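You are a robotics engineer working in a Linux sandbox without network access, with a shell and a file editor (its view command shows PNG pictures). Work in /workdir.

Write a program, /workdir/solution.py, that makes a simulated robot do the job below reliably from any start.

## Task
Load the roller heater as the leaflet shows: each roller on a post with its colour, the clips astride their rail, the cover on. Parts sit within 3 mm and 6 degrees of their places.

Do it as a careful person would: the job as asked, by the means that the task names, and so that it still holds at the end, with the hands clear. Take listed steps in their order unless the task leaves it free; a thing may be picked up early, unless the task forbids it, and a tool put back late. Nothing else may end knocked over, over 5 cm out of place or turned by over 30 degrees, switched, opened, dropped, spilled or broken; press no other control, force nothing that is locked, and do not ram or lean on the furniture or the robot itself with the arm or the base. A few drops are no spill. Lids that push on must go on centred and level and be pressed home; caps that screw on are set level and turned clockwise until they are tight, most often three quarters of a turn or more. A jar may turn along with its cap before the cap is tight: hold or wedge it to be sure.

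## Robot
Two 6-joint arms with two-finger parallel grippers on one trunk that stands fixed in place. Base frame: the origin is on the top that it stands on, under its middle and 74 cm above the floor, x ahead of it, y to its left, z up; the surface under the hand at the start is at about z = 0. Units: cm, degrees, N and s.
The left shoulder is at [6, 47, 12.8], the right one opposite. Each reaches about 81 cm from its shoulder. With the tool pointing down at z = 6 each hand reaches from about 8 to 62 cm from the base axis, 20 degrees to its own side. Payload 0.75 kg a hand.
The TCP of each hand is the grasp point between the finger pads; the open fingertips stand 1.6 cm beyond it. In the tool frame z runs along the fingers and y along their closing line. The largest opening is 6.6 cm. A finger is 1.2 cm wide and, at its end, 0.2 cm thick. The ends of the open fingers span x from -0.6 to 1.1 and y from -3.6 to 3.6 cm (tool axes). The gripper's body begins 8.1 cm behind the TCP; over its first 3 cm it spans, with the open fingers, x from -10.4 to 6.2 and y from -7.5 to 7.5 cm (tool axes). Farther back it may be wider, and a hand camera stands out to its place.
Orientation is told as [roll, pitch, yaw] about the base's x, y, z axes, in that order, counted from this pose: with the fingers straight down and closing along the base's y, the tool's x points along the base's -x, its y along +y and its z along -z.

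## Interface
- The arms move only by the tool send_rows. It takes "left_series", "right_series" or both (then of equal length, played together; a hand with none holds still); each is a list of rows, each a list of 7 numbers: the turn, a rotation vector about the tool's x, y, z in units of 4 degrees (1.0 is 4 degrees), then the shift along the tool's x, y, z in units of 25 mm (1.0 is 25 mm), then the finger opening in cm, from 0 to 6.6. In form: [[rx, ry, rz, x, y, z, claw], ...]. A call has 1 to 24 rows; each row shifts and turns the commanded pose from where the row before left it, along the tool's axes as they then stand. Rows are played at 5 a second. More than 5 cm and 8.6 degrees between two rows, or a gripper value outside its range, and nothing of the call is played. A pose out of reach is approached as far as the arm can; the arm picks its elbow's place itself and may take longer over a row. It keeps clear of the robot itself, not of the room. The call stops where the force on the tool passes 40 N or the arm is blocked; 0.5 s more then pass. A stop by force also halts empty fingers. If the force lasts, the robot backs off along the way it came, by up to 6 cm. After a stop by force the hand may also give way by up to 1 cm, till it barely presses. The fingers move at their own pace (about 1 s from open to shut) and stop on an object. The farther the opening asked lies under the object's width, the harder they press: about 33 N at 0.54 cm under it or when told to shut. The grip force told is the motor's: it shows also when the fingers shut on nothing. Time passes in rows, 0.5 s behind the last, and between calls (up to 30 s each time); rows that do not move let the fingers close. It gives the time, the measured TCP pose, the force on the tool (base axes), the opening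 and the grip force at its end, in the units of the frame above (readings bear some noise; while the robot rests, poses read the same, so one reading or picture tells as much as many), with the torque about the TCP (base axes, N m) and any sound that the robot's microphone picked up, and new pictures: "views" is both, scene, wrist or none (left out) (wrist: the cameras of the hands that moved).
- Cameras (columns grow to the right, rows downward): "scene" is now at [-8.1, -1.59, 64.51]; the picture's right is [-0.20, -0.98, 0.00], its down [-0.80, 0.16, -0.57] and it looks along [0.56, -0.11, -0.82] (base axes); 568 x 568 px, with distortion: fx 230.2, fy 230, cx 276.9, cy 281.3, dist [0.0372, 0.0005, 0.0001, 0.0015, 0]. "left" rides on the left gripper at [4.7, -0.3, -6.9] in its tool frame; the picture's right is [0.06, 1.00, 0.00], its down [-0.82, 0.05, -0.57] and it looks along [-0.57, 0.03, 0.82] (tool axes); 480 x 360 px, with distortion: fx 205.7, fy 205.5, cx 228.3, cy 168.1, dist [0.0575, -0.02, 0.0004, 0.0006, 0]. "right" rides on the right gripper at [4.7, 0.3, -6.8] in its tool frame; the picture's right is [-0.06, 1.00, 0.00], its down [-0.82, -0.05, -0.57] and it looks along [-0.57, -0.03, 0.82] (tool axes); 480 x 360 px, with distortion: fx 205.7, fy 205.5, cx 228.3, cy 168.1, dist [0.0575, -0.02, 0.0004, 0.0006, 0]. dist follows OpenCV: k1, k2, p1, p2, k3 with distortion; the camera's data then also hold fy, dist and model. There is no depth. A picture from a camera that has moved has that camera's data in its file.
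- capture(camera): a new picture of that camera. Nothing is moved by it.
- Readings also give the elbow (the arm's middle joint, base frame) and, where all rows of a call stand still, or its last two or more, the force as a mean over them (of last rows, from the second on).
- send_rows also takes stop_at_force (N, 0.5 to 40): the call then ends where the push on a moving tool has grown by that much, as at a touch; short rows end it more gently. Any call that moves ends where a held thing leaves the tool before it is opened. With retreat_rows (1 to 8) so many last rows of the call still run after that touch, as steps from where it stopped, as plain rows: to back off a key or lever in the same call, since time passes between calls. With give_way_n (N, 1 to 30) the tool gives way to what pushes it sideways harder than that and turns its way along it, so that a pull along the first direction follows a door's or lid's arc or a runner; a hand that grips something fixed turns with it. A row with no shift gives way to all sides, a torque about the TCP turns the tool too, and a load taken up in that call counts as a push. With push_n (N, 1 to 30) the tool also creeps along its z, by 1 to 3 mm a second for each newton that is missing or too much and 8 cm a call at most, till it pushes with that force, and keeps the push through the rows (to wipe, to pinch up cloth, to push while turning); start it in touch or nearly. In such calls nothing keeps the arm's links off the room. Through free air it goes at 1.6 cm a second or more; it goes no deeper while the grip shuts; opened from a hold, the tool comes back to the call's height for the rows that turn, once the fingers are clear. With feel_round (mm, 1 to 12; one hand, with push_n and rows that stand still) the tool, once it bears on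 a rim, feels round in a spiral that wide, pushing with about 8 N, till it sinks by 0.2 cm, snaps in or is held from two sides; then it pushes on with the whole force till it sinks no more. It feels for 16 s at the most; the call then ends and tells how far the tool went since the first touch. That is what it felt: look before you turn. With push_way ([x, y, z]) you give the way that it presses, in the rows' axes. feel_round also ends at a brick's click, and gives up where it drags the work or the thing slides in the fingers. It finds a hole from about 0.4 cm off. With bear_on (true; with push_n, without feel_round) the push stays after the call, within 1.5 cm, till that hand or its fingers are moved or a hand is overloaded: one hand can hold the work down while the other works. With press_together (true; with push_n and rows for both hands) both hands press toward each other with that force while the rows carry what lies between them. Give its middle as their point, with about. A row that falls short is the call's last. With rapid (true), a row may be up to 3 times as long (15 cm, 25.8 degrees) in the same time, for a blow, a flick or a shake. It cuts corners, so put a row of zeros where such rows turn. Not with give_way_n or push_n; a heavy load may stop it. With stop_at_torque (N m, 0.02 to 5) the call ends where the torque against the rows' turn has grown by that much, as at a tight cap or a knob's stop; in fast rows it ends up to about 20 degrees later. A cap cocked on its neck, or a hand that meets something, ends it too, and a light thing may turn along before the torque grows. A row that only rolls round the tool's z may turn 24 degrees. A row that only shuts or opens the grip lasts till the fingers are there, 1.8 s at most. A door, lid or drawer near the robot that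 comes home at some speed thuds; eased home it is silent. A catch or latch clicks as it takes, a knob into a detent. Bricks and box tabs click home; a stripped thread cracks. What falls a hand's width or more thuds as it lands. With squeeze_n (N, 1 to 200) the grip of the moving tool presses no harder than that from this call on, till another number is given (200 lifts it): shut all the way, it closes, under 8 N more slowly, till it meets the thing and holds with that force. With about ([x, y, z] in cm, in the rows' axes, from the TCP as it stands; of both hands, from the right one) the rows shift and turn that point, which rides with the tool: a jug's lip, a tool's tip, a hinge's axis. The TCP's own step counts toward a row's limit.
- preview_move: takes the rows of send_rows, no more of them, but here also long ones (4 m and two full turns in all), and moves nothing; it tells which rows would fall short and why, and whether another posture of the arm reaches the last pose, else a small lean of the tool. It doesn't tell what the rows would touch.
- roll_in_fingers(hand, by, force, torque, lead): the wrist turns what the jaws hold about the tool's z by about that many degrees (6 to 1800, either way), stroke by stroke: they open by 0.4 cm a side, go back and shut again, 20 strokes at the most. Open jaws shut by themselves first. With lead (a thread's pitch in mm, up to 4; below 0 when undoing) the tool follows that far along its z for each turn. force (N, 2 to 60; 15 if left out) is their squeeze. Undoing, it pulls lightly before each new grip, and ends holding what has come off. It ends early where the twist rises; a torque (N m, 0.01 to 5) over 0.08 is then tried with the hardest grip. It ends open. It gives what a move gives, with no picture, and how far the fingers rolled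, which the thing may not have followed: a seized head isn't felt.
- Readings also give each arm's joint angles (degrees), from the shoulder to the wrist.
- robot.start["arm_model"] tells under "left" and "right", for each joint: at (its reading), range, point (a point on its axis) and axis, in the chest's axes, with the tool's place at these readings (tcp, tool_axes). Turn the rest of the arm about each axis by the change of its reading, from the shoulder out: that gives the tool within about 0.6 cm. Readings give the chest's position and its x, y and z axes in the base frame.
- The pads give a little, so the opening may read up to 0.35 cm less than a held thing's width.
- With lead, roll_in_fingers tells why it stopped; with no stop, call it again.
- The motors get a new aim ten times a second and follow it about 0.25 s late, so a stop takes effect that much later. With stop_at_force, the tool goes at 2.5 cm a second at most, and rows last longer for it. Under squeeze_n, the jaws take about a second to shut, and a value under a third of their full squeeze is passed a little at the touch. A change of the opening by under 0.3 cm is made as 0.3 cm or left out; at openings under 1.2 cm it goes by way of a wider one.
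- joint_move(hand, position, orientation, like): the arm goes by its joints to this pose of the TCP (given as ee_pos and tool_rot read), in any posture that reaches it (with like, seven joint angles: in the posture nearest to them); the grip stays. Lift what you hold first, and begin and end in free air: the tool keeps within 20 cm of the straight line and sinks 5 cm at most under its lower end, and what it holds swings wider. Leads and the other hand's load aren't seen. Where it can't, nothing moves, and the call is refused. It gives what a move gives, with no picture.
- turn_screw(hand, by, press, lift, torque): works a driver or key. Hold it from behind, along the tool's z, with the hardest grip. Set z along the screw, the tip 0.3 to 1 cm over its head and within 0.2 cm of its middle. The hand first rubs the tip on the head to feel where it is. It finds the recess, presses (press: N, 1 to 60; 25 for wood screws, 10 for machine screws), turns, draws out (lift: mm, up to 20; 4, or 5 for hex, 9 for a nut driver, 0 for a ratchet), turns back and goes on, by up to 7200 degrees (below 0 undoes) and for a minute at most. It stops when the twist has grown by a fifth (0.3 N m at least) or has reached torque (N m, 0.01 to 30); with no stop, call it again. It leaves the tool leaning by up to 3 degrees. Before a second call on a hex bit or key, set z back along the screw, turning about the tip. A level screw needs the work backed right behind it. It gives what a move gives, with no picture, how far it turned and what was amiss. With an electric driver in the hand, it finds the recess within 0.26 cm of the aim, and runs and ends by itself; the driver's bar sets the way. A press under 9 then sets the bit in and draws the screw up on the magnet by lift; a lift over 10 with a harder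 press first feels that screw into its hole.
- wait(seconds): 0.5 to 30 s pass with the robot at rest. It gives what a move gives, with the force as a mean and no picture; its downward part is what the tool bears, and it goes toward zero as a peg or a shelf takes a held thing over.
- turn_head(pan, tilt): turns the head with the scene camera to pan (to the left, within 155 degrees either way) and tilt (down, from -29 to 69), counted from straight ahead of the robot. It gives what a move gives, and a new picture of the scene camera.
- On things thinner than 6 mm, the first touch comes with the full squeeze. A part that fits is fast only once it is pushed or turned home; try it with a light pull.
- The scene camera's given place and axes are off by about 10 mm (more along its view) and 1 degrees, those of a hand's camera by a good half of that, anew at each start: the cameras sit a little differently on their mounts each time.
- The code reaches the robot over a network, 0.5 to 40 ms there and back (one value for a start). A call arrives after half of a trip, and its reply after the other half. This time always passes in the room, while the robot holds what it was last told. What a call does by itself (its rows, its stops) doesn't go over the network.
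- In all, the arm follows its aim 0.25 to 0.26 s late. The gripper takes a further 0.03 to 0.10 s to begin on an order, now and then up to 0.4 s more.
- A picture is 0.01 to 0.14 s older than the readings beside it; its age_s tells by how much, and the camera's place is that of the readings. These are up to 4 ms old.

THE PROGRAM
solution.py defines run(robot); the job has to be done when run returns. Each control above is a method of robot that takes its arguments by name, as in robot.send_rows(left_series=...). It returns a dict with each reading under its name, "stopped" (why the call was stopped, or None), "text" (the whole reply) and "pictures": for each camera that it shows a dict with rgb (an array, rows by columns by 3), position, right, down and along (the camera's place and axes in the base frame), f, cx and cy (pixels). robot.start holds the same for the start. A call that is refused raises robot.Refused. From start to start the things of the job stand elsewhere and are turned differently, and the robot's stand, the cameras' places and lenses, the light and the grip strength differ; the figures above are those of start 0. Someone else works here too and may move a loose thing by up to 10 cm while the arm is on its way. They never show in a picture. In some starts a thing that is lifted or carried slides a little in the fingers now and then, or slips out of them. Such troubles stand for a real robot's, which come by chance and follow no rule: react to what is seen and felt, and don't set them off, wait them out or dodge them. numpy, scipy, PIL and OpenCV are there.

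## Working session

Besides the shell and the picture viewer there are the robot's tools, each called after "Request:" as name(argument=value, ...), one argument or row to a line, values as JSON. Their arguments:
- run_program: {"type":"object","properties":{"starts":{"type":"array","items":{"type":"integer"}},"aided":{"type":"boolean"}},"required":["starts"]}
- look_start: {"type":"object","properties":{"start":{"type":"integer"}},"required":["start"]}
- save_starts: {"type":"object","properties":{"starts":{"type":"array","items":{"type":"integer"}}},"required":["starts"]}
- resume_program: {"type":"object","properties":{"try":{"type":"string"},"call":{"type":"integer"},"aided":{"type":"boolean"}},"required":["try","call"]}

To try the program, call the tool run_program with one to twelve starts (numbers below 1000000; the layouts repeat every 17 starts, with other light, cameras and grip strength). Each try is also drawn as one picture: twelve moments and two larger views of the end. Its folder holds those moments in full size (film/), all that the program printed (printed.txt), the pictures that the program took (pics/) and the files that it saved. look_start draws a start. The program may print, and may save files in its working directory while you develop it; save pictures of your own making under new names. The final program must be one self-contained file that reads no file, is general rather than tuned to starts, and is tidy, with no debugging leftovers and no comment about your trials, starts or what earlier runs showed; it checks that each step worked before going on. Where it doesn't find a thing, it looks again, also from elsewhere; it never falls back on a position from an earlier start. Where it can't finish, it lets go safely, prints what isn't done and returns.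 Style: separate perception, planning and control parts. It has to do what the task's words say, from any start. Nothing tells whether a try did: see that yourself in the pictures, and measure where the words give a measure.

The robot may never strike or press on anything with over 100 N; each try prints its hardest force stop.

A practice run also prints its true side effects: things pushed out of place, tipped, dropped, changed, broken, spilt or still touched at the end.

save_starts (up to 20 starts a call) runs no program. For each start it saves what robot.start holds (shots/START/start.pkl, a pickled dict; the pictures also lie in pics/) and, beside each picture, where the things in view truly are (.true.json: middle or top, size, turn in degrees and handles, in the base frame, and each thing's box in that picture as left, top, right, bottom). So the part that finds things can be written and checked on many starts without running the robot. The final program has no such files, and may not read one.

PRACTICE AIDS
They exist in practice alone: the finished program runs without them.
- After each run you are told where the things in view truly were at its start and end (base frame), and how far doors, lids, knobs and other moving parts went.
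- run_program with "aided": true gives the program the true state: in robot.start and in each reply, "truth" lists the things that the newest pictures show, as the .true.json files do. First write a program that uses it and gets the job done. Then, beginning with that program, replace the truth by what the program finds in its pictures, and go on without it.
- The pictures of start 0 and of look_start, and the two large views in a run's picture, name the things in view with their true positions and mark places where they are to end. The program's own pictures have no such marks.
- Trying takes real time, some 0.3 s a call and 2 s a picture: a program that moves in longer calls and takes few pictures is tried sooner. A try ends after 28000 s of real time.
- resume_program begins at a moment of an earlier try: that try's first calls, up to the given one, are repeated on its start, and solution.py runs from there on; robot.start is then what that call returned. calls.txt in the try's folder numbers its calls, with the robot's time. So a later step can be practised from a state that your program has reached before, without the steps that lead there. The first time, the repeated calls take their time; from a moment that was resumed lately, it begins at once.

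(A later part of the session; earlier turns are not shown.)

```bash
cd /workdir && cat src/10_geometry.py src/20_shape.py src/30_things.py
```

```text
"""Load a hot-roller heater: rollers on their posts, clips on the rail, cover on.

The file has four parts:
  geometry    poses, the arm's kinematics and the shapes of the things
  perception  finding things in pictures and fitting their edges; calibration
  planning    choosing a hand, a grasp and, where no hand reaches both ends, a stopover
  control     moving the arms, picking, seating, checking, and the job itself
Lengths are in cm and angles in degrees. A pose is a 4 x 4 matrix.
"""
import copy
import functools
import itertools
from collections import Counter, namedtuple

import cv2
import numpy as np
from scipy.optimize import least_squares
from scipy.spatial.transform import Rotation

# =============================================================================
# Geometry
# =============================================================================

X, Y, Z = np.eye(3)
HANDS = ("left", "right")
SIDE = {"left": 1, "right": -1}
TOOL_DOWN = np.diag([-1.0, 1.0, -1.0])


def unit(v):
    return v / np.maximum(np.linalg.norm(v, axis=-1, keepdims=True), 1e-9)


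def wrap(angle, period=360):
    return (angle + period / 2) % period - period / 2


def turn(axis, angle):
    """The rotation about axis 0, 1 or 2."""
    c, s = np.cos(np.radians(angle)), np.sin(np.radians(angle))
    i, j = (axis + 1) % 3, (axis + 2) % 3
    R = np.eye(3)
    R[i, i], R[i, j], R[j, i], R[j, j] = c, -s, s, c
    return R


def pose(R=np.eye(3), p=(0, 0, 0)):
    T = np.eye(4)
    T[:3, :3], T[:3, 3] = R, p
    return T


def upright(x, y, z=0.0, yaw=0.0):
    return pose(turn(2, yaw), (x, y, z))


def inverse(T):
    return pose(T[:3, :3].T, -T[:3, :3].T @ T[:3, 3])


def apply(T, points):
    return np.asarray(points, float) @ T[:3, :3].T + T[:3, 3]


def shifted(T, by):
    """One pose, or a stack of them, moved without turning."""
    return T + pose(p=by) - np.eye(4)


def turned_about(T, R, pivot):
    return pose(R, pivot - R @ pivot) @ T


def yaw_of(T):
    return np.degrees(np.arctan2(T[1, 0], T[0, 0]))


def tilt_of(T):
    return np.degrees(np.arccos(np.clip(T[2, 2], -1, 1)))


def levelled(T):
    return upright(*T[:3, 3], yaw_of(T))


def apart(A, B):
    """The distance between two poses, seen from above."""
    return np.linalg.norm(A[:2, 3] - B[:2, 3])


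def from_twist(x):
    """A pose from a rotation vector (radians) and a shift."""
    return pose(Rotation.from_rotvec(x[:3]).as_matrix(), x[3:])


def to_twist(T):
    return np.r_[Rotation.from_matrix(T[:3, :3]).as_rotvec(), T[:3, 3]]


def adjoint(T):
    """Carries a small twist from the frame T into the frame that T is given in."""
    R = T[:3, :3]
    return np.block([[R, np.zeros((3, 3))], [np.cross(T[:3, 3], R.T).T, R]])


def spread(turns, shifts):
    """The covariance of a twist with these deviations about and along the axes."""
    return np.diag(np.r_[np.radians(turns) * np.ones(3), np.multiply(shifts, np.ones(3))] ** 2)


# ---- The arm ----------------------------------------------------------------

UPPER_ARM, FOREARM, WRIST_TO_TCP = np.array([6.0, 0.0, 30.0]), 30.0, 19.97
FLANGE = turn(1, 90)


def shoulder(hand):
    return np.array([6.0, 47.0 * SIDE[hand], 12.8])


def forward_kinematics(hand, q):
    upper = turn(2, q[0]) @ turn(1, q[1])
    fore = upper @ turn(1, q[2] - 90)
    R = fore @ turn(0, q[3]) @ turn(1, q[4]) @ turn(0, q[5]) @ FLANGE
    return pose(R, shoulder(hand) + upper @ UPPER_ARM + fore[:, 0] * FOREARM + R[:, 2] * WRIST_TO_TCP)


def inverse_kinematics(hand, T):
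    """The joint angles for one tool pose or for a stack of them; out of reach the arm is straight."""
    wrist = T[..., :3, 3] - T[..., :3, 2] * WRIST_TO_TCP - shoulder(hand)
    x, y, z = np.moveaxis(wrist, -1, 0)
    upper, crook = np.linalg.norm(UPPER_ARM), np.arctan2(UPPER_ARM[0], UPPER_ARM[2])
    bend = np.arccos(np.clip((x * x + y * y + z * z - upper ** 2 - FOREARM ** 2) / (2 * upper * FOREARM), -1, 1))
    rise = np.arctan2(z, np.hypot(x, y)) + np.arctan2(FOREARM * np.sin(bend), upper + FOREARM * np.cos(bend))
    a1, dip = np.arctan2(y, x), bend - rise
    ahead = np.stack([np.cos(a1) * np.cos(dip), np.sin(a1) * np.cos(dip), -np.sin(dip)], -1)
    across = np.stack([-np.sin(a1), np.cos(a1), 0 * a1], -1)
    M = np.stack([ahead, across, np.cross(ahead, across)], -2) @ T[..., :3, :3] @ FLANGE.T
    return np.degrees(np.stack([a1, np.pi / 2 - crook - rise, bend + crook,
                                np.arctan2(M[..., 1, 0], -M[..., 2, 0]),
                                np.arccos(np.clip(M[..., 0, 0], -1, 1)),
                                np.arctan2(M[..., 0, 1], M[..., 0, 2])], -1))


def tool_pose(position, yaw=0.0, pitch=0.0):
    """Fingers down, turned by yaw, then pitched so that they point away from the camera's side."""
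    return pose(turn(2, yaw) @ turn(1, -pitch) @ TOOL_DOWN, position)


def read_tool_pose(reply, hand):
    R = Rotation.from_euler("xyz", reply[hand + "_tool_rot"], degrees=True).as_matrix()
    return pose(R @ TOOL_DOWN, reply[hand + "_ee_pos"])


def read_camera_pose(picture):
    u, _, vt = np.linalg.svd(np.array([picture["right"], picture["down"], picture["along"]]).T)
    return pose(u @ vt, picture["position"])


# ---- Shapes -----------------------------------------------------------------

STUFFS = ("nothing", "purple", "pink", "green", "yellow", "maroon", "dark", "white", "metal", "clear")
NOTHING, PURPLE, PINK, GREEN, YELLOW, MAROON, DARK, WHITE, METAL, CLEAR = range(len(STUFFS))
ANYTHING = tuple(range(len(STUFFS)))


class Shape:
    """Solids, which may hide each other, and points on their edges, to be matched to a picture.

    An edge point shows on the outline if the outline's normal lies between its two face
    normals. Rounding is the radius that the edge is rounded with; slack is how far it may
    lie off its place, for edges of loose parts.
    """

    def __init__(self):
        self.boxes, self.cylinders, self.edges = [], [], []

    def edge(self, points, along, face_a, face_b, stuff, rounding=0.0, beyond=ANYTHING, side=0, slack=0.0):
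        n = len(points)
        vectors = [np.broadcast_to(np.asarray(v, float), (n, 3)) for v in (points, along, face_a, face_b)]
        allowed = np.isin(ANYTHING, beyond) & (np.array(ANYTHING) != stuff)
        self.edges.append((*vectors, np.full(n, stuff), np.full(n, rounding), np.tile(allowed, (n, 1)),
                           np.full(n, side), np.full(n, slack)))

    def line(self, a, b, count, *faces_and_stuff, **more):
        a, b = np.array(a, float), np.array(b, float)
        self.edge(a + (np.arange(count)[:, None] + 0.5) / count * (b - a), unit(b - a), *faces_and_stuff, **more)

    def circle(self, centre, radius, count, face, stuff, **more):
        angle = np.arange(count) * 2 * np.pi / count
        out = np.stack([np.cos(angle), np.sin(angle), 0 * angle], 1)
        self.edge(centre + out * radius, np.cross(Z, out), out, face, stuff, **more)

    def flanks(self, x, y, z0, z1, radius, count, stuff, **more):
        for side in (-1, 1):
            self.line((x, y, z0), (x, y, z1), count, 0 * Z, 0 * Z, stuff, rounding=radius, side=side, **more)

    def cylinder(self, x, y, z0, z1, radius, stuff):
        self.cylinders.append((x, y, z0, z1, radius, stuff))

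    def box(self, centre, half, stuff, spacing=None, rounding=0.0, R=np.eye(3), **more):
        centre, half = np.array(centre, float), np.array(half, float)
        self.boxes.append((centre, half, R, stuff))
        for i, sign_a, sign_b in itertools.product(range(3), (-1, 1), (-1, 1)) if spacing else ():
            j, k = (i + 1) % 3, (i + 2) % 3
            a, b = sign_a * R[:, j], sign_b * R[:, k]
            round_by = 0.0 if min(a[2], b[2]) < -0.99 else rounding
            middle = centre + a * (half[j] - round_by) + b * (half[k] - round_by)
            reach = R[:, i] * (half[i] - rounding)
            self.line(middle - reach, middle + reach, int(np.ceil(2 * half[i] / spacing)), a, b, stuff,
                      rounding=round_by, **more)

    def finish(self):
        (self.points, self.along, self.face_a, self.face_b, self.stuff, self.rounding, self.allowed,
         self.side, self.slack) = (np.concatenate(column) for column in zip(*self.edges))
        self.edges_only = not self.boxes and not self.cylinders
        self.boxes = [np.array(column) for column in zip(*self.boxes)]
        self.cylinders = np.array(self.cylinders).reshape(-1, 6).T
        opaque = self.points[self.stuff != CLEAR]
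        self.middle = (opaque.min(0) + opaque.max(0)) / 2
        self.radius = 1.15 * np.linalg.norm(opaque - self.middle, axis=1).max()
        return self

    def outline(self, eye):
        """The edge points as seen from eye, their outward normals, and which may be on the outline."""
        normal = unit(np.cross(self.along, self.points - eye))
        outward = np.sign((normal * (self.face_a + self.face_b)).sum(1))
        normal *= np.where(self.side, self.side, outward)[:, None]
        shows = ((normal * self.face_a).sum(1) > -0.02) & ((normal * self.face_b).sum(1) > -0.02)
        return self.points + normal * self.rounding[:, None], normal, shows

    def cast(self, eye, through):
        """How far each ray from eye through a point goes, and the stuff that it meets."""
        rays = unit(through - eye)
        enter, leave = [np.full((len(rays), 1), 1e6)], [np.full((len(rays), 1), 2e6)]
        stuffs = [[NOTHING]]
        with np.errstate(all="ignore"):
            if self.boxes:
                centre, half, R, stuff = self.boxes
                origin = np.einsum("bi,bij->bj", eye - centre, R)
                slope = 1 / (rays @ R.transpose(1, 0, 2).reshape(3, -1)).reshape(len(rays), -1, 3)
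                middle, span = -origin * slope, half * np.abs(slope)
                enter.append((middle - span).max(2))
                leave.append((middle + span).min(2))
                stuffs.append(stuff)
            x, y, z0, z1, radius, stuff = self.cylinders
            origin = np.stack([eye[0] - x, eye[1] - y])
            a, b = (rays[:, :2] ** 2).sum(1, keepdims=True), rays[:, :2] @ origin
            root = np.sqrt(b * b - a * ((origin ** 2).sum(0) - radius ** 2))
            low, high = (z0 - eye[2]) / rays[:, 2:], (z1 - eye[2]) / rays[:, 2:]
            enter.append(np.maximum((-b - root) / a, np.minimum(low, high)))
            leave.append(np.minimum((-b + root) / a, np.maximum(low, high)))
            stuffs.append(stuff.astype(int))
            enter, leave = np.hstack(enter), np.hstack(leave)
            enter = np.where((enter < leave) & (enter > 0), enter, np.inf)
        return enter.min(1), np.concatenate(stuffs)[enter.argmin(1)]


# ---- The things of the job --------------------------------------------------
# Each has its origin in the middle of its foot. The heater's x points to the clip rail,
# a clip's x runs across its rail, and the cover's x runs along its handle.

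RIM_TOP, DECK_TOP, RAIL_TOP, POST_TOP = 4.3, 5.0, 7.2, 9.6
RAIL_X, ROLLER_HEIGHT, COVER_TOP = 10.4, 6.2, 8.2
POST_RADIUS = {PURPLE: 1.0, PINK: 0.72, GREEN: 0.47}


def roller_shape(colour, radius):
    shape, low, high, top = Shape(), 0.53, ROLLER_HEIGHT - 0.55, ROLLER_HEIGHT
    shape.cylinder(0, 0, 0, low, 0.97 * radius, WHITE)
    shape.cylinder(0, 0, low, high, 0.98 * radius, colour)
    shape.cylinder(0, 0, high, top, radius, WHITE)
    shape.cylinder(0, 0, top, top + 0.01, 0.484 * radius, colour)
    shape.circle(top * Z, 0.484 * radius, 32, 0 * Z, colour)
    shape.circle(top * Z, radius, 28, Z, WHITE, beyond=[NOTHING])
    shape.circle(high * Z, radius, 40, 0 * Z, WHITE, beyond=[colour])
    shape.circle(low * Z, 0.98 * radius, 40, 0 * Z, colour)
    shape.flanks(0, 0, low + 0.2, high - 0.3, 0.98 * radius, 16, colour)
    return shape.finish()


def clip_shape():
    shape = Shape()

    def slab(a, b, half_thick, half_long, y=0.0):
        a, b = np.array([a[0], y, a[1]]), np.array([b[0], y, b[1]])
        along = unit(b - a)
        shape.box((a + b) / 2, (np.linalg.norm(b - a) / 2 + 0.12, half_long, half_thick), YELLOW, spacing=0.24,
                  R=np.c_[along, Y, np.cross(along, Y)])

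    slab((-0.49, 2.53), (0.49, 2.53), 0.16, 1.2)
    for s in (-1, 1):
        slab((s * 0.49, 2.53), (s * 1.06, 1.71), 0.16, 1.2)
        slab((s * 1.06, 1.71), (s * 1.06, 0.89), 0.16, 1.2)
        slab((s * 0.45, 2.63), (s * 0.8, 3.72), 0.125, 0.79)
        for y in np.linspace(-0.99, 0.99, 4):
            slab((s * 1.06, 0.89), (s * 0.57, 0.19), 0.16, 0.21, y)
    return shape.finish()


def cover_shape():
    shape = Shape()
    shape.box((0, 0, COVER_TOP + 1.0), (3.52, 0.78, 1.0), MAROON, spacing=0.21, rounding=0.21)
    half, wall, top = np.array([13.22, 7.2, 0]), 0.14, 8.07 * Z
    for out in (X, Y, -X, -Y):
        along = np.cross(Z, out)
        middle, reach = out * half, along * (half - 0.5)
        shape.box(middle + (top - wall * out) / 2, np.abs(along * half + (top + wall * out) / 2), CLEAR)
        for offset, faces in ((top, (out, Z)), (0, (out, -Z)), (-wall * out, (-out, -Z))):
            shape.line(middle + offset - reach, middle + offset + reach, int(np.abs(reach).sum() / 0.25), *faces, CLEAR)
    return shape.finish()


Grasp = namedtuple("Grasp", "tool pinch width cost makeshift")


def grasps(width, depth, height, yaw=0, pitches=(0, 8, 16, 24), easy=35, makeshift=False):
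    """Tool poses in a part's frame that pinch it at that height, that far from the TCP along the fingers.

    A pitch of `easy` degrees costs 1. A makeshift grasp serves only to stand the part somewhere else.
    """
    pinch, tools = np.array([0.28, 0, depth]), [tool_pose((0, 0, 0), yaw, pitch) for pitch in pitches]
    return [Grasp(shifted(tool, height * Z - apply(tool, pinch)), pinch, width, (pitch / easy) ** 2, makeshift)
            for tool, pitch in zip(tools, pitches)]


class Kind:
    """A sort of part.

    blocks  its bulk, as (half x, half y, radius, top) of rounded prisms
    entry   the height over its seat at which it meets its post, rail or deck
    resistance  the force that it may take to get past that height
    lean    the tilt on its seat beyond which it is set right
    turns   the turns about its axis that leave it as it is
    """

    def __init__(self, name, stuff, shape, blocks, grasps, entry, resistance=7, lean=3.0):
        self.name, self.stuff, self.shape, self.blocks = name, stuff, shape, np.array(blocks, float)
        self.grasps, self.entry, self.resistance, self.lean = grasps, entry, resistance, lean
        self.round, self.height = not self.blocks[:, :2].any(), self.blocks[:, 3].max()
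        self.turns = np.array([upright(0, 0, 0, angle) for angle in range(0, 360, 10 if self.round else 180)])


def roller_kind(name, colour, radius):
    return Kind(name, colour, roller_shape(colour, radius), [(0, 0, radius, ROLLER_HEIGHT)],
                grasps(2 * radius - 0.17, 1.7, ROLLER_HEIGHT - 2.1), POST_TOP - DECK_TOP)


ROLLERS = LARGE, MEDIUM, SMALL = (roller_kind("large purple roller", PURPLE, 1.85),
                                  roller_kind("medium pink roller", PINK, 1.415),
                                  roller_kind("small green roller", GREEN, 1.125))
CLIP = Kind("clip", YELLOW, clip_shape(), [(1.27, 1.2, 0, 2.4), (0.95, 0.8, 0, 3.85)],
            grasps(1.65, 0.42, 3.8, yaw=90, easy=18) + grasps(2.3, 1.0, 2.55, pitches=(0, 12), makeshift=True),
            RAIL_TOP - DECK_TOP, resistance=26)
COVER = Kind("cover", MAROON, cover_shape(), [(13.3, 7.3, 0, COVER_TOP), (3.5, 0.8, 0, COVER_TOP + 2)],
             grasps(1.45, 1.1, COVER_TOP + 1.1), DECK_TOP - RIM_TOP, lean=1.2)
KINDS = (*ROLLERS, CLIP, COVER)  # in the leaflet's order

# What goes where, in the heater's frame.
SLOTS = ([(LARGE, upright(-10.2 + 5.0 * k, 3.5, DECK_TOP)) for k in range(4)]
         + [(MEDIUM, upright(-10.6 + 3.8 * k, -3.8, DECK_TOP)) for k in range(3)]
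         + [(SMALL, upright(0.5 + 3.1 * k, -3.8, DECK_TOP)) for k in range(3)]
         + [(CLIP, upright(RAIL_X, -4.5 + 3.0 * k, DECK_TOP)) for k in range(4)]
         + [(COVER, upright(0, 0, RIM_TOP))])


@functools.lru_cache(maxsize=4)
def heater_shape(loaded=frozenset()):
    shape = Shape()
    shape.box((0, 0, RIM_TOP / 2), (13.5, 7.5, RIM_TOP / 2), WHITE)
    shape.box((0, 0, (RIM_TOP + DECK_TOP) / 2), (12.9, 6.9, (DECK_TOP - RIM_TOP) / 2), DARK, spacing=0.45,
              rounding=0.26, beyond=[NOTHING, WHITE])
    shape.box((RAIL_X, 0, (DECK_TOP + RAIL_TOP) / 2), (0.26, 6.1, (RAIL_TOP - DECK_TOP) / 2 - 0.02), WHITE,
              spacing=0.45, rounding=0.05, beyond=[DARK])
    for k in range(-2, 3):
        shape.box((RAIL_X, 3.02 * k, DECK_TOP + 0.4), (0.79, 0.145, 0.4), WHITE, spacing=0.2, rounding=0.05,
                  beyond=[DARK])
    for slot, (kind, seat) in enumerate(SLOTS):
        x, y, z = seat[:3, 3]
        if kind.round and slot in loaded:
            for _, _, low, high, radius, stuff in kind.shape.cylinders.T:
                shape.cylinder(x, y, z + low, z + high, radius + 0.1 * (low < ROLLER_HEIGHT), stuff)
            shape.circle((x, y, z + ROLLER_HEIGHT), radius, 12, 0 * Z, kind.stuff, slack=0.2)
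        elif kind.round:
            ring, post = kind.blocks[0, 2] + 0.16, POST_RADIUS[kind.stuff]
            shape.cylinder(x, y, z, z + 0.02, ring, kind.stuff)
            shape.cylinder(x, y, z, POST_TOP, post + 0.03, METAL)
            shape.circle(seat[:3, 3] + 0.02 * Z, ring, 28, 0 * Z, kind.stuff, beyond=[DARK])
            shape.flanks(x, y, z + 2.5, POST_TOP - 0.7, post, 4, METAL, beyond=[DARK])
        elif kind is CLIP and slot in loaded:
            for half_x, half_y, _, top in kind.blocks:
                shape.box((x, y, z + top / 2), (half_x + 0.1, half_y + 0.1, top / 2), YELLOW)
    return shape.finish()


# ---- The hand ---------------------------------------------------------------

TIP_NEAR, TIP_FAR = np.array([0.81, 0.03, 1.78]), np.array([-0.18, 0.0, 1.69])
OUTER_EDGE, INNER_EDGE = np.array([0.188, 0.483, -1.0]), np.array([-0.369, 0.103, -1.0])


def on_finger(points, side, opening):
    return (np.asarray(points) + opening / 2 * Y) * [1, side, 1]


def finger_shape(opening):
    """The edges of both fingers that the hand's camera sees."""
    shape = Shape()
    for side in (-1, 1):
        near, far, outer, inner = on_finger([TIP_NEAR, TIP_FAR, TIP_NEAR + 3 * OUTER_EDGE,
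                                             TIP_FAR + 3.7 * INNER_EDGE], side, opening)
        shape.line(near, outer, 20, X + Z, X + Z, DARK)
        shape.line(near, far, 7, -side * Y, -side * Y, DARK)
        shape.line(far, inner, 24, -side * Y - X, -side * Y - X, DARK)
    return shape.finish()


def finger_outline(side, opening):
    """A polygon round all that one finger may hide from the hand's camera."""
    knee, root = TIP_NEAR + 3.9 * OUTER_EDGE, TIP_FAR + 10.5 * INNER_EDGE
    return on_finger([root, TIP_FAR, TIP_NEAR, knee, knee + [0.3, 14, 0], root + 14 * Y], side, opening)


def hand_points(opening):
    """Points on the fingers, the camera and the gripper's body, for clearance checks."""
    points = []
    for back, side in itertools.product((0, 0.6, 1.2, 1.8, 2.4, 3, 3.6, 4.4, 5.5, 7, 8.5), (-1, 1)):
        xs = np.linspace(TIP_FAR[0] + back * INNER_EDGE[0], TIP_NEAR[0] + back * OUTER_EDGE[0], 3)
        ys = (back * INNER_EDGE[1], 0.12 + 0.44 * back)
        points += [on_finger((x, y, 1.75 - back), side, opening) for x in xs for y in ys]
    points += list(itertools.product((3.3, 6.2), (-1.6, 1.6), (-6.0, -8.0)))
    points += list(itertools.product((-4.0, 1.0, 6.2), (-7.5, -3.7, 0, 3.7, 7.5), (-8.1,)))
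    points += list(itertools.product((-10.4,), (-3.0, 0, 3.0), (-8.1,)))
    return np.array(points)
```

```bash
cd /workdir && cat src/40_view.py src/45_search.py src/50_find.py src/55_calib.py
```

```text
# =============================================================================
# Perception
# =============================================================================

# Hue range and the saturation over which a colour fades in.
HUES = {PURPLE: (258, 314, 0.15, 0.4), PINK: (318, 368, 0.1, 0.3), GREEN: (135, 205, 0.15, 0.4),
        YELLOW: (28, 64, 0.42, 0.9), MAROON: (294, 366, 0.12, 0.35)}


def ramp(value, low, high):
    return np.clip((value - low) / (high - low), 0, 1)


def likeness(rgb, stuff):
    """How much each pixel of a two-dimensional array looks like that stuff."""
    if stuff == CLEAR:
        return (rgb[..., 2] - rgb[..., 1]) / 25
    if stuff not in HUES:
        return np.log(rgb.mean(-1) + 10) * (-2 if stuff == DARK else 2)
    hue, saturation, value = np.moveaxis(cv2.cvtColor(rgb, cv2.COLOR_RGB2HSV), -1, 0)
    first, last, pale, full = HUES[stuff]
    inside = (last - first) / 2 - np.abs(wrap(hue - (first + last) / 2))
    colourful = ramp(saturation * value, 4, 12) * ramp(saturation, 0.08, 0.2)
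    if stuff == YELLOW:  # wood is as yellow only where it is paler
        saturation = saturation + 0.016 * (hue - 32)
    like = ramp(inside, -3, 5) * ramp(saturation, pale, full) * colourful
    return like - np.log(rgb[..., 1] / 150 + 0.1) if stuff == MAROON else like


class View:
    """An undistorted picture, the camera's pose, and how far that pose may be off."""

    def __init__(self, picture, camera, doubt):
        height, width = picture["rgb"].shape[:2]
        self.focal = np.array([picture["f"], picture.get("fy", picture["f"])], float)
        self.centre = np.array([picture["cx"], picture["cy"]], float)
        K = np.array([[self.focal[0], 0, self.centre[0]], [0, self.focal[1], self.centre[1]], [0, 0, 1]])
        u, v = cv2.initUndistortRectifyMap(K, np.array(picture.get("dist", [0.0] * 5), float), None, K,
                                           (width, height), cv2.CV_32FC1)
        self.rgb = cv2.remap(picture["rgb"].astype(np.float32), u, v, cv2.INTER_CUBIC,
                             borderMode=cv2.BORDER_REPLICATE).clip(0, 255)
        self.blind = ((u < 1) | (v < 1) | (u > width - 2) | (v > height - 2)).astype(np.float32)
        self.camera, self.doubt, self.maps = camera, doubt, {}

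    @property
    def eye(self):
        return self.camera[:3, 3]

    def project(self, points):
        seen = apply(inverse(self.camera), points)
        return seen[..., :2] / np.maximum(seen[..., 2:], 0.05) * self.focal + self.centre

    def unproject(self, pixels, height):
        """Where the rays through these pixels meet a level plane."""
        flat = (np.asarray(pixels, float) - self.centre) / self.focal
        rays = np.concatenate([flat, np.ones_like(flat[..., :1])], -1) @ self.camera[:3, :3].T
        return self.eye + rays * (height - self.eye[2]) / np.minimum(rays[..., 2:], -1e-3)

    def sample(self, image, pixels, outside=0.0):
        pixels = np.clip(pixels, -1e4, 1e4).astype(np.float32)
        return cv2.remap(image, pixels[..., 0], pixels[..., 1], cv2.INTER_LINEAR,
                         borderMode=cv2.BORDER_CONSTANT, borderValue=outside)

    def hidden(self, pixels):
        return self.sample(self.blind, pixels, outside=1.0) > 0.01

    def map_of(self, stuff):
        if stuff not in self.maps:
            self.maps[stuff] = likeness(cv2.GaussianBlur(self.rgb, (0, 0), 0.7), stuff)
        return self.maps[stuff]

    def mask(self, outline, margin=3, convex=False):
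        """Leave out what lies within this outline of points, or within their hull."""
        pixels = np.clip(self.project(outline), -3000, 3000).round().astype(np.int32)
        pixels = cv2.convexHull(pixels) if convex else pixels
        cv2.fillPoly(self.blind, [pixels], 1.0)
        cv2.polylines(self.blind, [pixels], True, 1.0, 2 * margin)

    def unveil(self, points):
        """Stretch the contrast so that these points, seen through the milky cover, span dark to white."""
        pixels = self.project(points)[None]
        colours = self.sample(self.rgb, pixels)[~self.hidden(pixels)]
        if len(colours) > 20:
            dark, white = np.percentile(colours, (5, 92), axis=0).astype(np.float32)
            self.rgb, self.maps = (55 + 160 * (self.rgb - dark) / np.maximum(white - dark, 30)).clip(0, 255), {}


class Fit:
    """A shape matched to the edges in a view, from a guessed pose and that guess's covariance."""

    PIXEL_NOISE = 0.8

    def __init__(self, view, shape, guess, doubt, reaches=(10, 6, 4, 2.5), others=()):
        self.view, self.shape, self.pose, self.others = view, shape, guess, others
        carry = adjoint(inverse(guess) @ view.camera)
        prior = np.linalg.inv(doubt + carry @ view.doubt @ carry.T)
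        for reach in reaches:
            self.find_edges(reach)
            for _ in range(4):
                miss, slope = self.misses()
                weight = 1 / (1 + (4 * miss / reach) ** 2) / self.PIXEL_NOISE ** 2
                self.information = slope.T @ (slope * weight[:, None])
                pull = slope.T @ (weight * miss) + prior @ to_twist(inverse(guess) @ self.pose)
                self.pose = self.pose @ from_twist(-np.linalg.solve(self.information + prior, pull))
        self.covariance = np.linalg.inv(self.information + prior)
        self.support = int((np.abs(self.misses()[0]) < 1.0).sum())
        self.share = self.support / max(self.expected, 1)

    def good(self, support, share):
        return self.support >= support and self.share >= share

    def visible_edges(self):
        """The edge points that should show, with their pixels and their outward directions there."""
        view, shape = self.view, self.shape
        eye = apply(inverse(self.pose), view.eye)
        points, normals, shows = shape.outline(eye)
        pixels = view.project(apply(self.pose, points))
        index = np.flatnonzero(shows & ~view.hidden(pixels[None])[0])
        points, normals, pixels = points[index], normals[index], pixels[index]
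        distance = np.linalg.norm(points - eye, axis=1)
        step = normals * (2.0 * distance / view.focal[0])[:, None]
        inner, outer = shape.cast(eye, points - step)[1], shape.cast(eye, points + step)[1]
        keep = ((inner == shape.stuff[index]) | shape.edges_only) & shape.allowed[index, outer]
        for other, place in self.others:
            into = inverse(place) @ self.pose
            for probe in (points - step, points + step):
                depth, stuff = other.cast(apply(into, eye), apply(into, probe))
                keep &= (depth > distance) & (stuff != shape.stuff[index])
        along = unit(view.project(apply(self.pose, points + 0.01 * shape.along[index])) - pixels)
        out = along[:, ::-1] * [1, -1]
        out *= np.sign(((view.project(apply(self.pose, points + 0.01 * normals)) - pixels) * out).sum(1))[:, None]
        return index[keep], pixels[keep], out[keep]

    def find_edges(self, reach):
        """Search across each visible edge for the step where its stuff ends."""
        index, pixels, out = self.visible_edges()
        self.expected, self.index, self.found, self.out = len(index), index, pixels, out
        if not len(index):
            return
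        steps = np.arange(-reach - 2.5, reach + 2.51, 0.5)
        lines = pixels[:, None] + steps[:, None] * out[:, None]
        along = (out[:, ::-1] * [1, -1])[:, None]
        profile = sum(self.view.sample(self.view.rgb, lines + k * along) for k in (-1, 0, 1)) / 3
        profile = cv2.GaussianBlur(profile, (9, 1), 1.4)
        cue = np.zeros(profile.shape[:2], np.float32)
        stuffs = self.shape.stuff[index]
        for stuff in np.unique(stuffs):
            cue[stuffs == stuff] = likeness(profile[stuffs == stuff], stuff)
        jump = np.linalg.norm(profile[:, 2:-4] - profile[:, 4:-2], axis=2)
        drop = ramp(cue[:, :-6] - cue[:, 6:], 0.03, 0.4)
        hidden = self.view.hidden(lines)
        drop[hidden[:, :-6] | hidden[:, 6:]] = 0
        before, here, after = jump[:, :-2], jump[:, 1:-1], jump[:, 2:]
        steps = steps[4:-4]
        strength = np.where((here >= before) & (here >= after), here * drop[:, 1:-1], 0)
        best = np.arange(len(index)), (np.sqrt(strength) * np.exp(-0.5 * (steps / reach) ** 2)).argmax(1)
        offset = steps[best[1]] + 0.25 * (before - after)[best] / np.minimum((before - 2 * here + after)[best], -1e-6)
        keep = strength[best] > np.where(stuffs == CLEAR, 1.2, 2.5)
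        self.index, self.found, self.out = index[keep], (pixels + offset[:, None] * out)[keep], out[keep]

    def misses(self):
        """By how many pixels each edge is missed, and how that changes with a twist of the shape."""
        T = inverse(self.view.camera) @ self.pose
        points = self.shape.outline(inverse(T)[:3, 3])[0][self.index]
        seen = apply(T, points)
        flat, scaled = seen[:, :2] / seen[:, 2:], self.out * self.view.focal
        miss = ((flat * self.view.focal + self.view.centre - self.found) * self.out).sum(1)
        pull = np.c_[scaled, -(scaled * flat).sum(1)] / seen[:, 2:] @ T[:3, :3]
        leeway = np.hypot(1, self.shape.slack[self.index] * self.view.focal[0] / seen[:, 2])
        return miss / leeway, np.c_[np.cross(points, pull), pull] / leeway[:, None]


def grid(radius, step):
    """Level shifts within a disc."""
    ticks = np.arange(-(radius // step), radius // step + 1) * step
    x, y = np.meshgrid(ticks, ticks)
    inside = np.hypot(x, y) <= radius + 1e-6
    return np.c_[x[inside], y[inside], 0 * x[inside]]


def match(view, shape, T, shifts, stuffs):
    """How well the shape's patches of these stuffs agree with the view, at each shift from T."""
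    eye = apply(inverse(T), view.eye)
    toward = unit(shape.middle - eye)
    across = unit(np.cross(toward, [0.6, 0.8, 0.01]))
    through = shape.middle + grid(shape.radius, shape.radius / 12)[:, :2] @ [across, np.cross(toward, across)]
    depth, seen = shape.cast(eye, through)
    points = np.where((seen != NOTHING)[:, None], eye + unit(through - eye) * depth[:, None], through)
    gaps = np.linalg.norm(through[:, None] - through[(seen != NOTHING) & (seen != CLEAR)], axis=2).min(1)
    near = gaps < shape.radius / 4
    points, seen = points[near], seen[near]
    pixels = view.project(apply(T, points) + shifts[:, None])
    open_to_view = ~view.hidden(pixels)
    weight = open_to_view / np.maximum(open_to_view.sum(1, keepdims=True), 1)
    score = 0
    for stuff in stuffs:
        value, wanted = view.sample(view.map_of(stuff), pixels), (seen == stuff).astype(float)
        mean, share = (weight * value).sum(1), weight @ wanted
        variances = ((weight * value ** 2).sum(1) - mean ** 2 + 0.005) * (share - share ** 2 + 0.002)
        score = score + ((weight * value) @ wanted - mean * share) / np.sqrt(variances)
    return score / len(stuffs) * np.sqrt(ramp(open_to_view.mean(1), 0.0, 0.6))


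def search(view, shape, starts, radius, step, stuffs, count=1):
    """The best few (score, pose), shifting each of the starting poses over a disc."""
    shifts, best = grid(radius, step), []
    for T in starts:
        score = match(view, shape, T, shifts, stuffs)
        best.append((score.max(), shifted(T, shifts[score.argmax()])))
    return sorted(best, key=lambda entry: -entry[0])[:count]


def turned(T, angles):
    """The pose turned about the vertical through its origin, by each of the angles."""
    return [pose(turn(2, angle) @ T[:3, :3], T[:3, 3]) for angle in angles]


def spots(view, stuff, height, radius, ring=None, length=0.0, least=0.3, count=12):
    """Where at that height a disc or a bar of the stuff shows, with none of it in a ring round it."""
    step = 0.2
    x, y = np.meshgrid(np.arange(0, 66, step), np.arange(-70, 70, step))
    pixels = view.project(np.stack([x, y, np.full_like(x, height)], -1))
    value = view.sample(view.map_of(stuff), pixels) * ~view.hidden(pixels)
    offsets = np.stack(np.meshgrid(*2 * [np.arange(-30, 31) * step]), -1)
    yaws, scores = np.arange(0, 180, 15 if length else 180), []
    for yaw in yaws:
        along, across = np.moveaxis(np.abs(offsets @ turn(2, yaw)[:2, :2]), -1, 0)
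        distance = np.hypot(np.maximum(along - length / 2, 0), across)
        kernel = (distance <= radius) / (distance <= radius).sum()
        if ring:
            band = (distance >= ring[0]) & (distance <= ring[1])
            kernel = kernel - 1.3 * band / band.sum()
        scores.append(cv2.filter2D(value, -1, kernel))
    score, found = np.max(scores, 0), []
    while len(found) < count and score.max() > least:
        cell = np.unravel_index(score.argmax(), score.shape)
        found.append((x[cell], y[cell], yaws[np.argmax([each[cell] for each in scores])]))
        score[np.hypot(x - x[cell], y - y[cell]) < 1.8 + length] = 0
    return found


def fit_heater(view, loaded, guess, doubt=spread((0.05, 0.05, 0.3), (0.1, 0.1, 0.03)), reaches=(8, 5, 4, 3)):
    fit = Fit(view, heater_shape(loaded), guess, doubt, reaches)
    return fit if fit.good(20, 0.6) else None


def find_heater(view, loaded, near=None, radius=32.0, swing=180):
    """Search for the heater round a pose, or on the whole table."""
    shape, stuffs = heater_shape(loaded), (DARK, PURPLE, PINK, GREEN)
    starts = turned(upright(30, 0) if near is None else near, np.arange(-swing, swing, 10) + 5)
    rough = search(view, shape, starts, radius, min(2.0, radius / 5), stuffs, count=4)
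    fine = [search(view, shape, turned(T, (-6, -3, 0, 3, 6)), 2.0, 0.4, stuffs)[0] for _, T in rough]
    for score, T in sorted(fine, key=lambda entry: -entry[0])[:2]:
        fit = fit_heater(view, loaded, T, spread((0.05, 0.05, 3), (1, 1, 0.03)), (12, 9, 6, 4, 3, 2.5))
        if score > 0.2 and fit and fit.support >= 70:
            return fit
    return None


def fit_part(view, kind, guess, shift=0.3, tilt=0.3, swing=3.0, reaches=(6, 4, 3, 2.5), others=()):
    """Fit a part that should be within about that shift, tilt and turn of the guess."""
    doubt = spread((tilt, tilt, 0.001 if kind.round else swing), shift)
    fit = Fit(view, kind.shape, guess, doubt, reaches, others)
    fit.score = match(view, kind.shape, fit.pose, np.zeros((1, 3)), [kind.stuff])[0]
    return fit if fit.good(25, 0.4) and fit.score > 0.4 else None


def find_part(view, kind, guess, radius, swing=0, others=()):
    """Search for a part within a radius and a turn of the guess."""
    step = 4 if kind is COVER else 12
    starts = [guess] if kind.round else turned(guess, np.arange(-(swing // step), swing // step + 1) * step)
    rough = search(view, kind.shape, starts, radius, max(0.15, radius / 12), [kind.stuff], count=3)
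    fits = [fit_part(view, kind, T, swing=6, others=others) for score, T in rough if score > 0.35]
    return max(filter(None, fits), key=lambda fit: fit.score + fit.share, default=None)


def find_seated(view, kind, seat, others):
    """A part on its seat, or some way up its post or rail."""
    play = 0.25 if kind is COVER else 0.1
    fits = [fit_part(view, kind, shifted(seat, rise * Z), (play, play, 0.3), 0.6 * kind.lean, 2, others=others)
            for rise in np.arange(0, kind.entry + 0.3, 0.5)]
    return max(filter(None, fits), key=lambda fit: fit.score + fit.share, default=None)


def find_standing(view, kind):
    """All parts of a kind that stand on the table or on a tray."""
    foot = 0.4
    if kind.round:
        size, radius, swing = kind.blocks[0, 2], 0.4, 0
        places = spots(view, kind.stuff, foot + ROLLER_HEIGHT, 0.42 * size, (0.62 * size, 0.92 * size), least=0.2)
    elif kind is CLIP:
        places, radius, swing = spots(view, YELLOW, foot + 2.2, 1.1, least=0.5), 1.0, 90
    else:
        places, radius, swing = spots(view, MAROON, foot + COVER_TOP + 1.3, 0.7, (2.2, 3.0), 5.6, 0.5, 3), 1.5, 12
    fits = []
    for x, y, yaw in places:
        fit = find_part(view, kind, upright(x, y, foot, yaw), radius, swing)
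        sound = fit and fit.score > 0.55 and fit.share > 0.5 and abs(fit.pose[2, 3] - foot) < 1.0
        if sound and all(apart(fit.pose, other.pose) > 1.8 for other in fits):
            fits.append(fit)
    return fits


def looks_like_wood(view, points):
    pixels = view.project(points)
    hue, saturation, value = np.moveaxis(cv2.cvtColor(view.sample(view.rgb, pixels), cv2.COLOR_RGB2HSV), -1, 0)
    return (hue > 15) & (hue < 50) & (saturation > 0.27) & (value > 60) & ~view.hidden(pixels)


# ---- Calibration ------------------------------------------------------------

OFFSET_DOUBT = np.array([1.2, 1.2, 1.2, 4.0, 4.0, 4.0])
SLACK_DOUBT = np.r_[np.radians([0.3] * 3), [0.1] * 3]
CAMERA_DOUBT = spread(0.25, 0.1)
UNCALIBRATED_DOUBT = spread(4.0, 1.2)
SCENE_DOUBT = spread(1.0, (0.7, 0.7, 1.2))


class HandModel:
    """Where a hand and its camera truly are, given the joints' readings."""

    def __init__(self, hand, mount):
        self.hand, self.mount = hand, mount
        self.offsets, self.slack = np.zeros(6), np.eye(4)
        self.doubt = UNCALIBRATED_DOUBT

    def tool(self, q):
        return forward_kinematics(self.hand, q + self.offsets) @ self.slack

    def joints(self, tool):
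        return inverse_kinematics(self.hand, tool @ inverse(self.slack)) - self.offsets

    def view(self, picture, q, opening):
        tool = self.tool(q)
        view = View(picture, tool @ self.mount, self.doubt)
        for side in (-1, 1):
            view.mask(apply(tool, finger_outline(side, opening)))
        return view

    def fit_mount(self, picture, opening):
        """Find the camera's place on the hand from the fingers' outline. Tells whether it did."""
        view, shape = View(picture, self.mount, spread(0.4, (0.35, 0.35, 0.6))), finger_shape(opening)
        points, normals, _ = shape.outline(view.eye)
        shifts = np.array(list(itertools.product(np.arange(-1.7, 1.71, 0.13), repeat=3)))[:, None]
        dark = cv2.GaussianBlur(ramp(view.rgb.max(2), 100, 50), (0, 0), 1.5)
        inside, outside = (view.sample(dark, view.project(shifts + points[::2] + k * normals[::2]))
                           for k in (-0.1, 0.1))
        guess = pose(p=shifts[(inside - outside).mean(1).argmax(), 0])
        fit = Fit(view, shape, guess, spread(0.01, 0.05), (8, 5, 3, 2.5))
        if fit.good(70, 0.7):
            self.mount = inverse(fit.pose) @ self.mount
        return fit.good(70, 0.7)


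def calibrate(models, sightings, heater):
    """Fit the joints' offsets to sightings (hand, readings, fit) of the heater.

    Returns the heater's pose and how badly each sighting disagrees, in standard deviations.
    """
    seen, scales = [], []
    for _, _, fit in sightings:
        seen.append(inverse(fit.view.camera) @ fit.pose)
        carry = adjoint(inverse(seen[-1]))
        covariance = np.linalg.inv(fit.information + 1e-3 * np.eye(6)) + carry @ CAMERA_DOUBT @ carry.T
        scales.append(np.linalg.inv(np.linalg.cholesky(covariance)))

    def misses(x):
        for hand, values in zip(HANDS, x[3:].reshape(2, 12)):
            models[hand].offsets, models[hand].slack = values[:6] * OFFSET_DOUBT, from_twist(values[6:] * SLACK_DOUBT)
        place = upright(x[0], x[1], 0, x[2])
        rows = [scale @ to_twist(inverse(models[hand].tool(q) @ models[hand].mount @ T) @ place)
                for (hand, q, _), T, scale in zip(sightings, seen, scales)]
        return np.concatenate([*rows, x[3:]])

    x = least_squares(misses, np.r_[heater[:2, 3], yaw_of(heater), np.zeros(24)], max_nfev=12).x
    return upright(x[0], x[1], 0, x[2]), np.linalg.norm(misses(x)[:-24].reshape(-1, 6), axis=1)
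```

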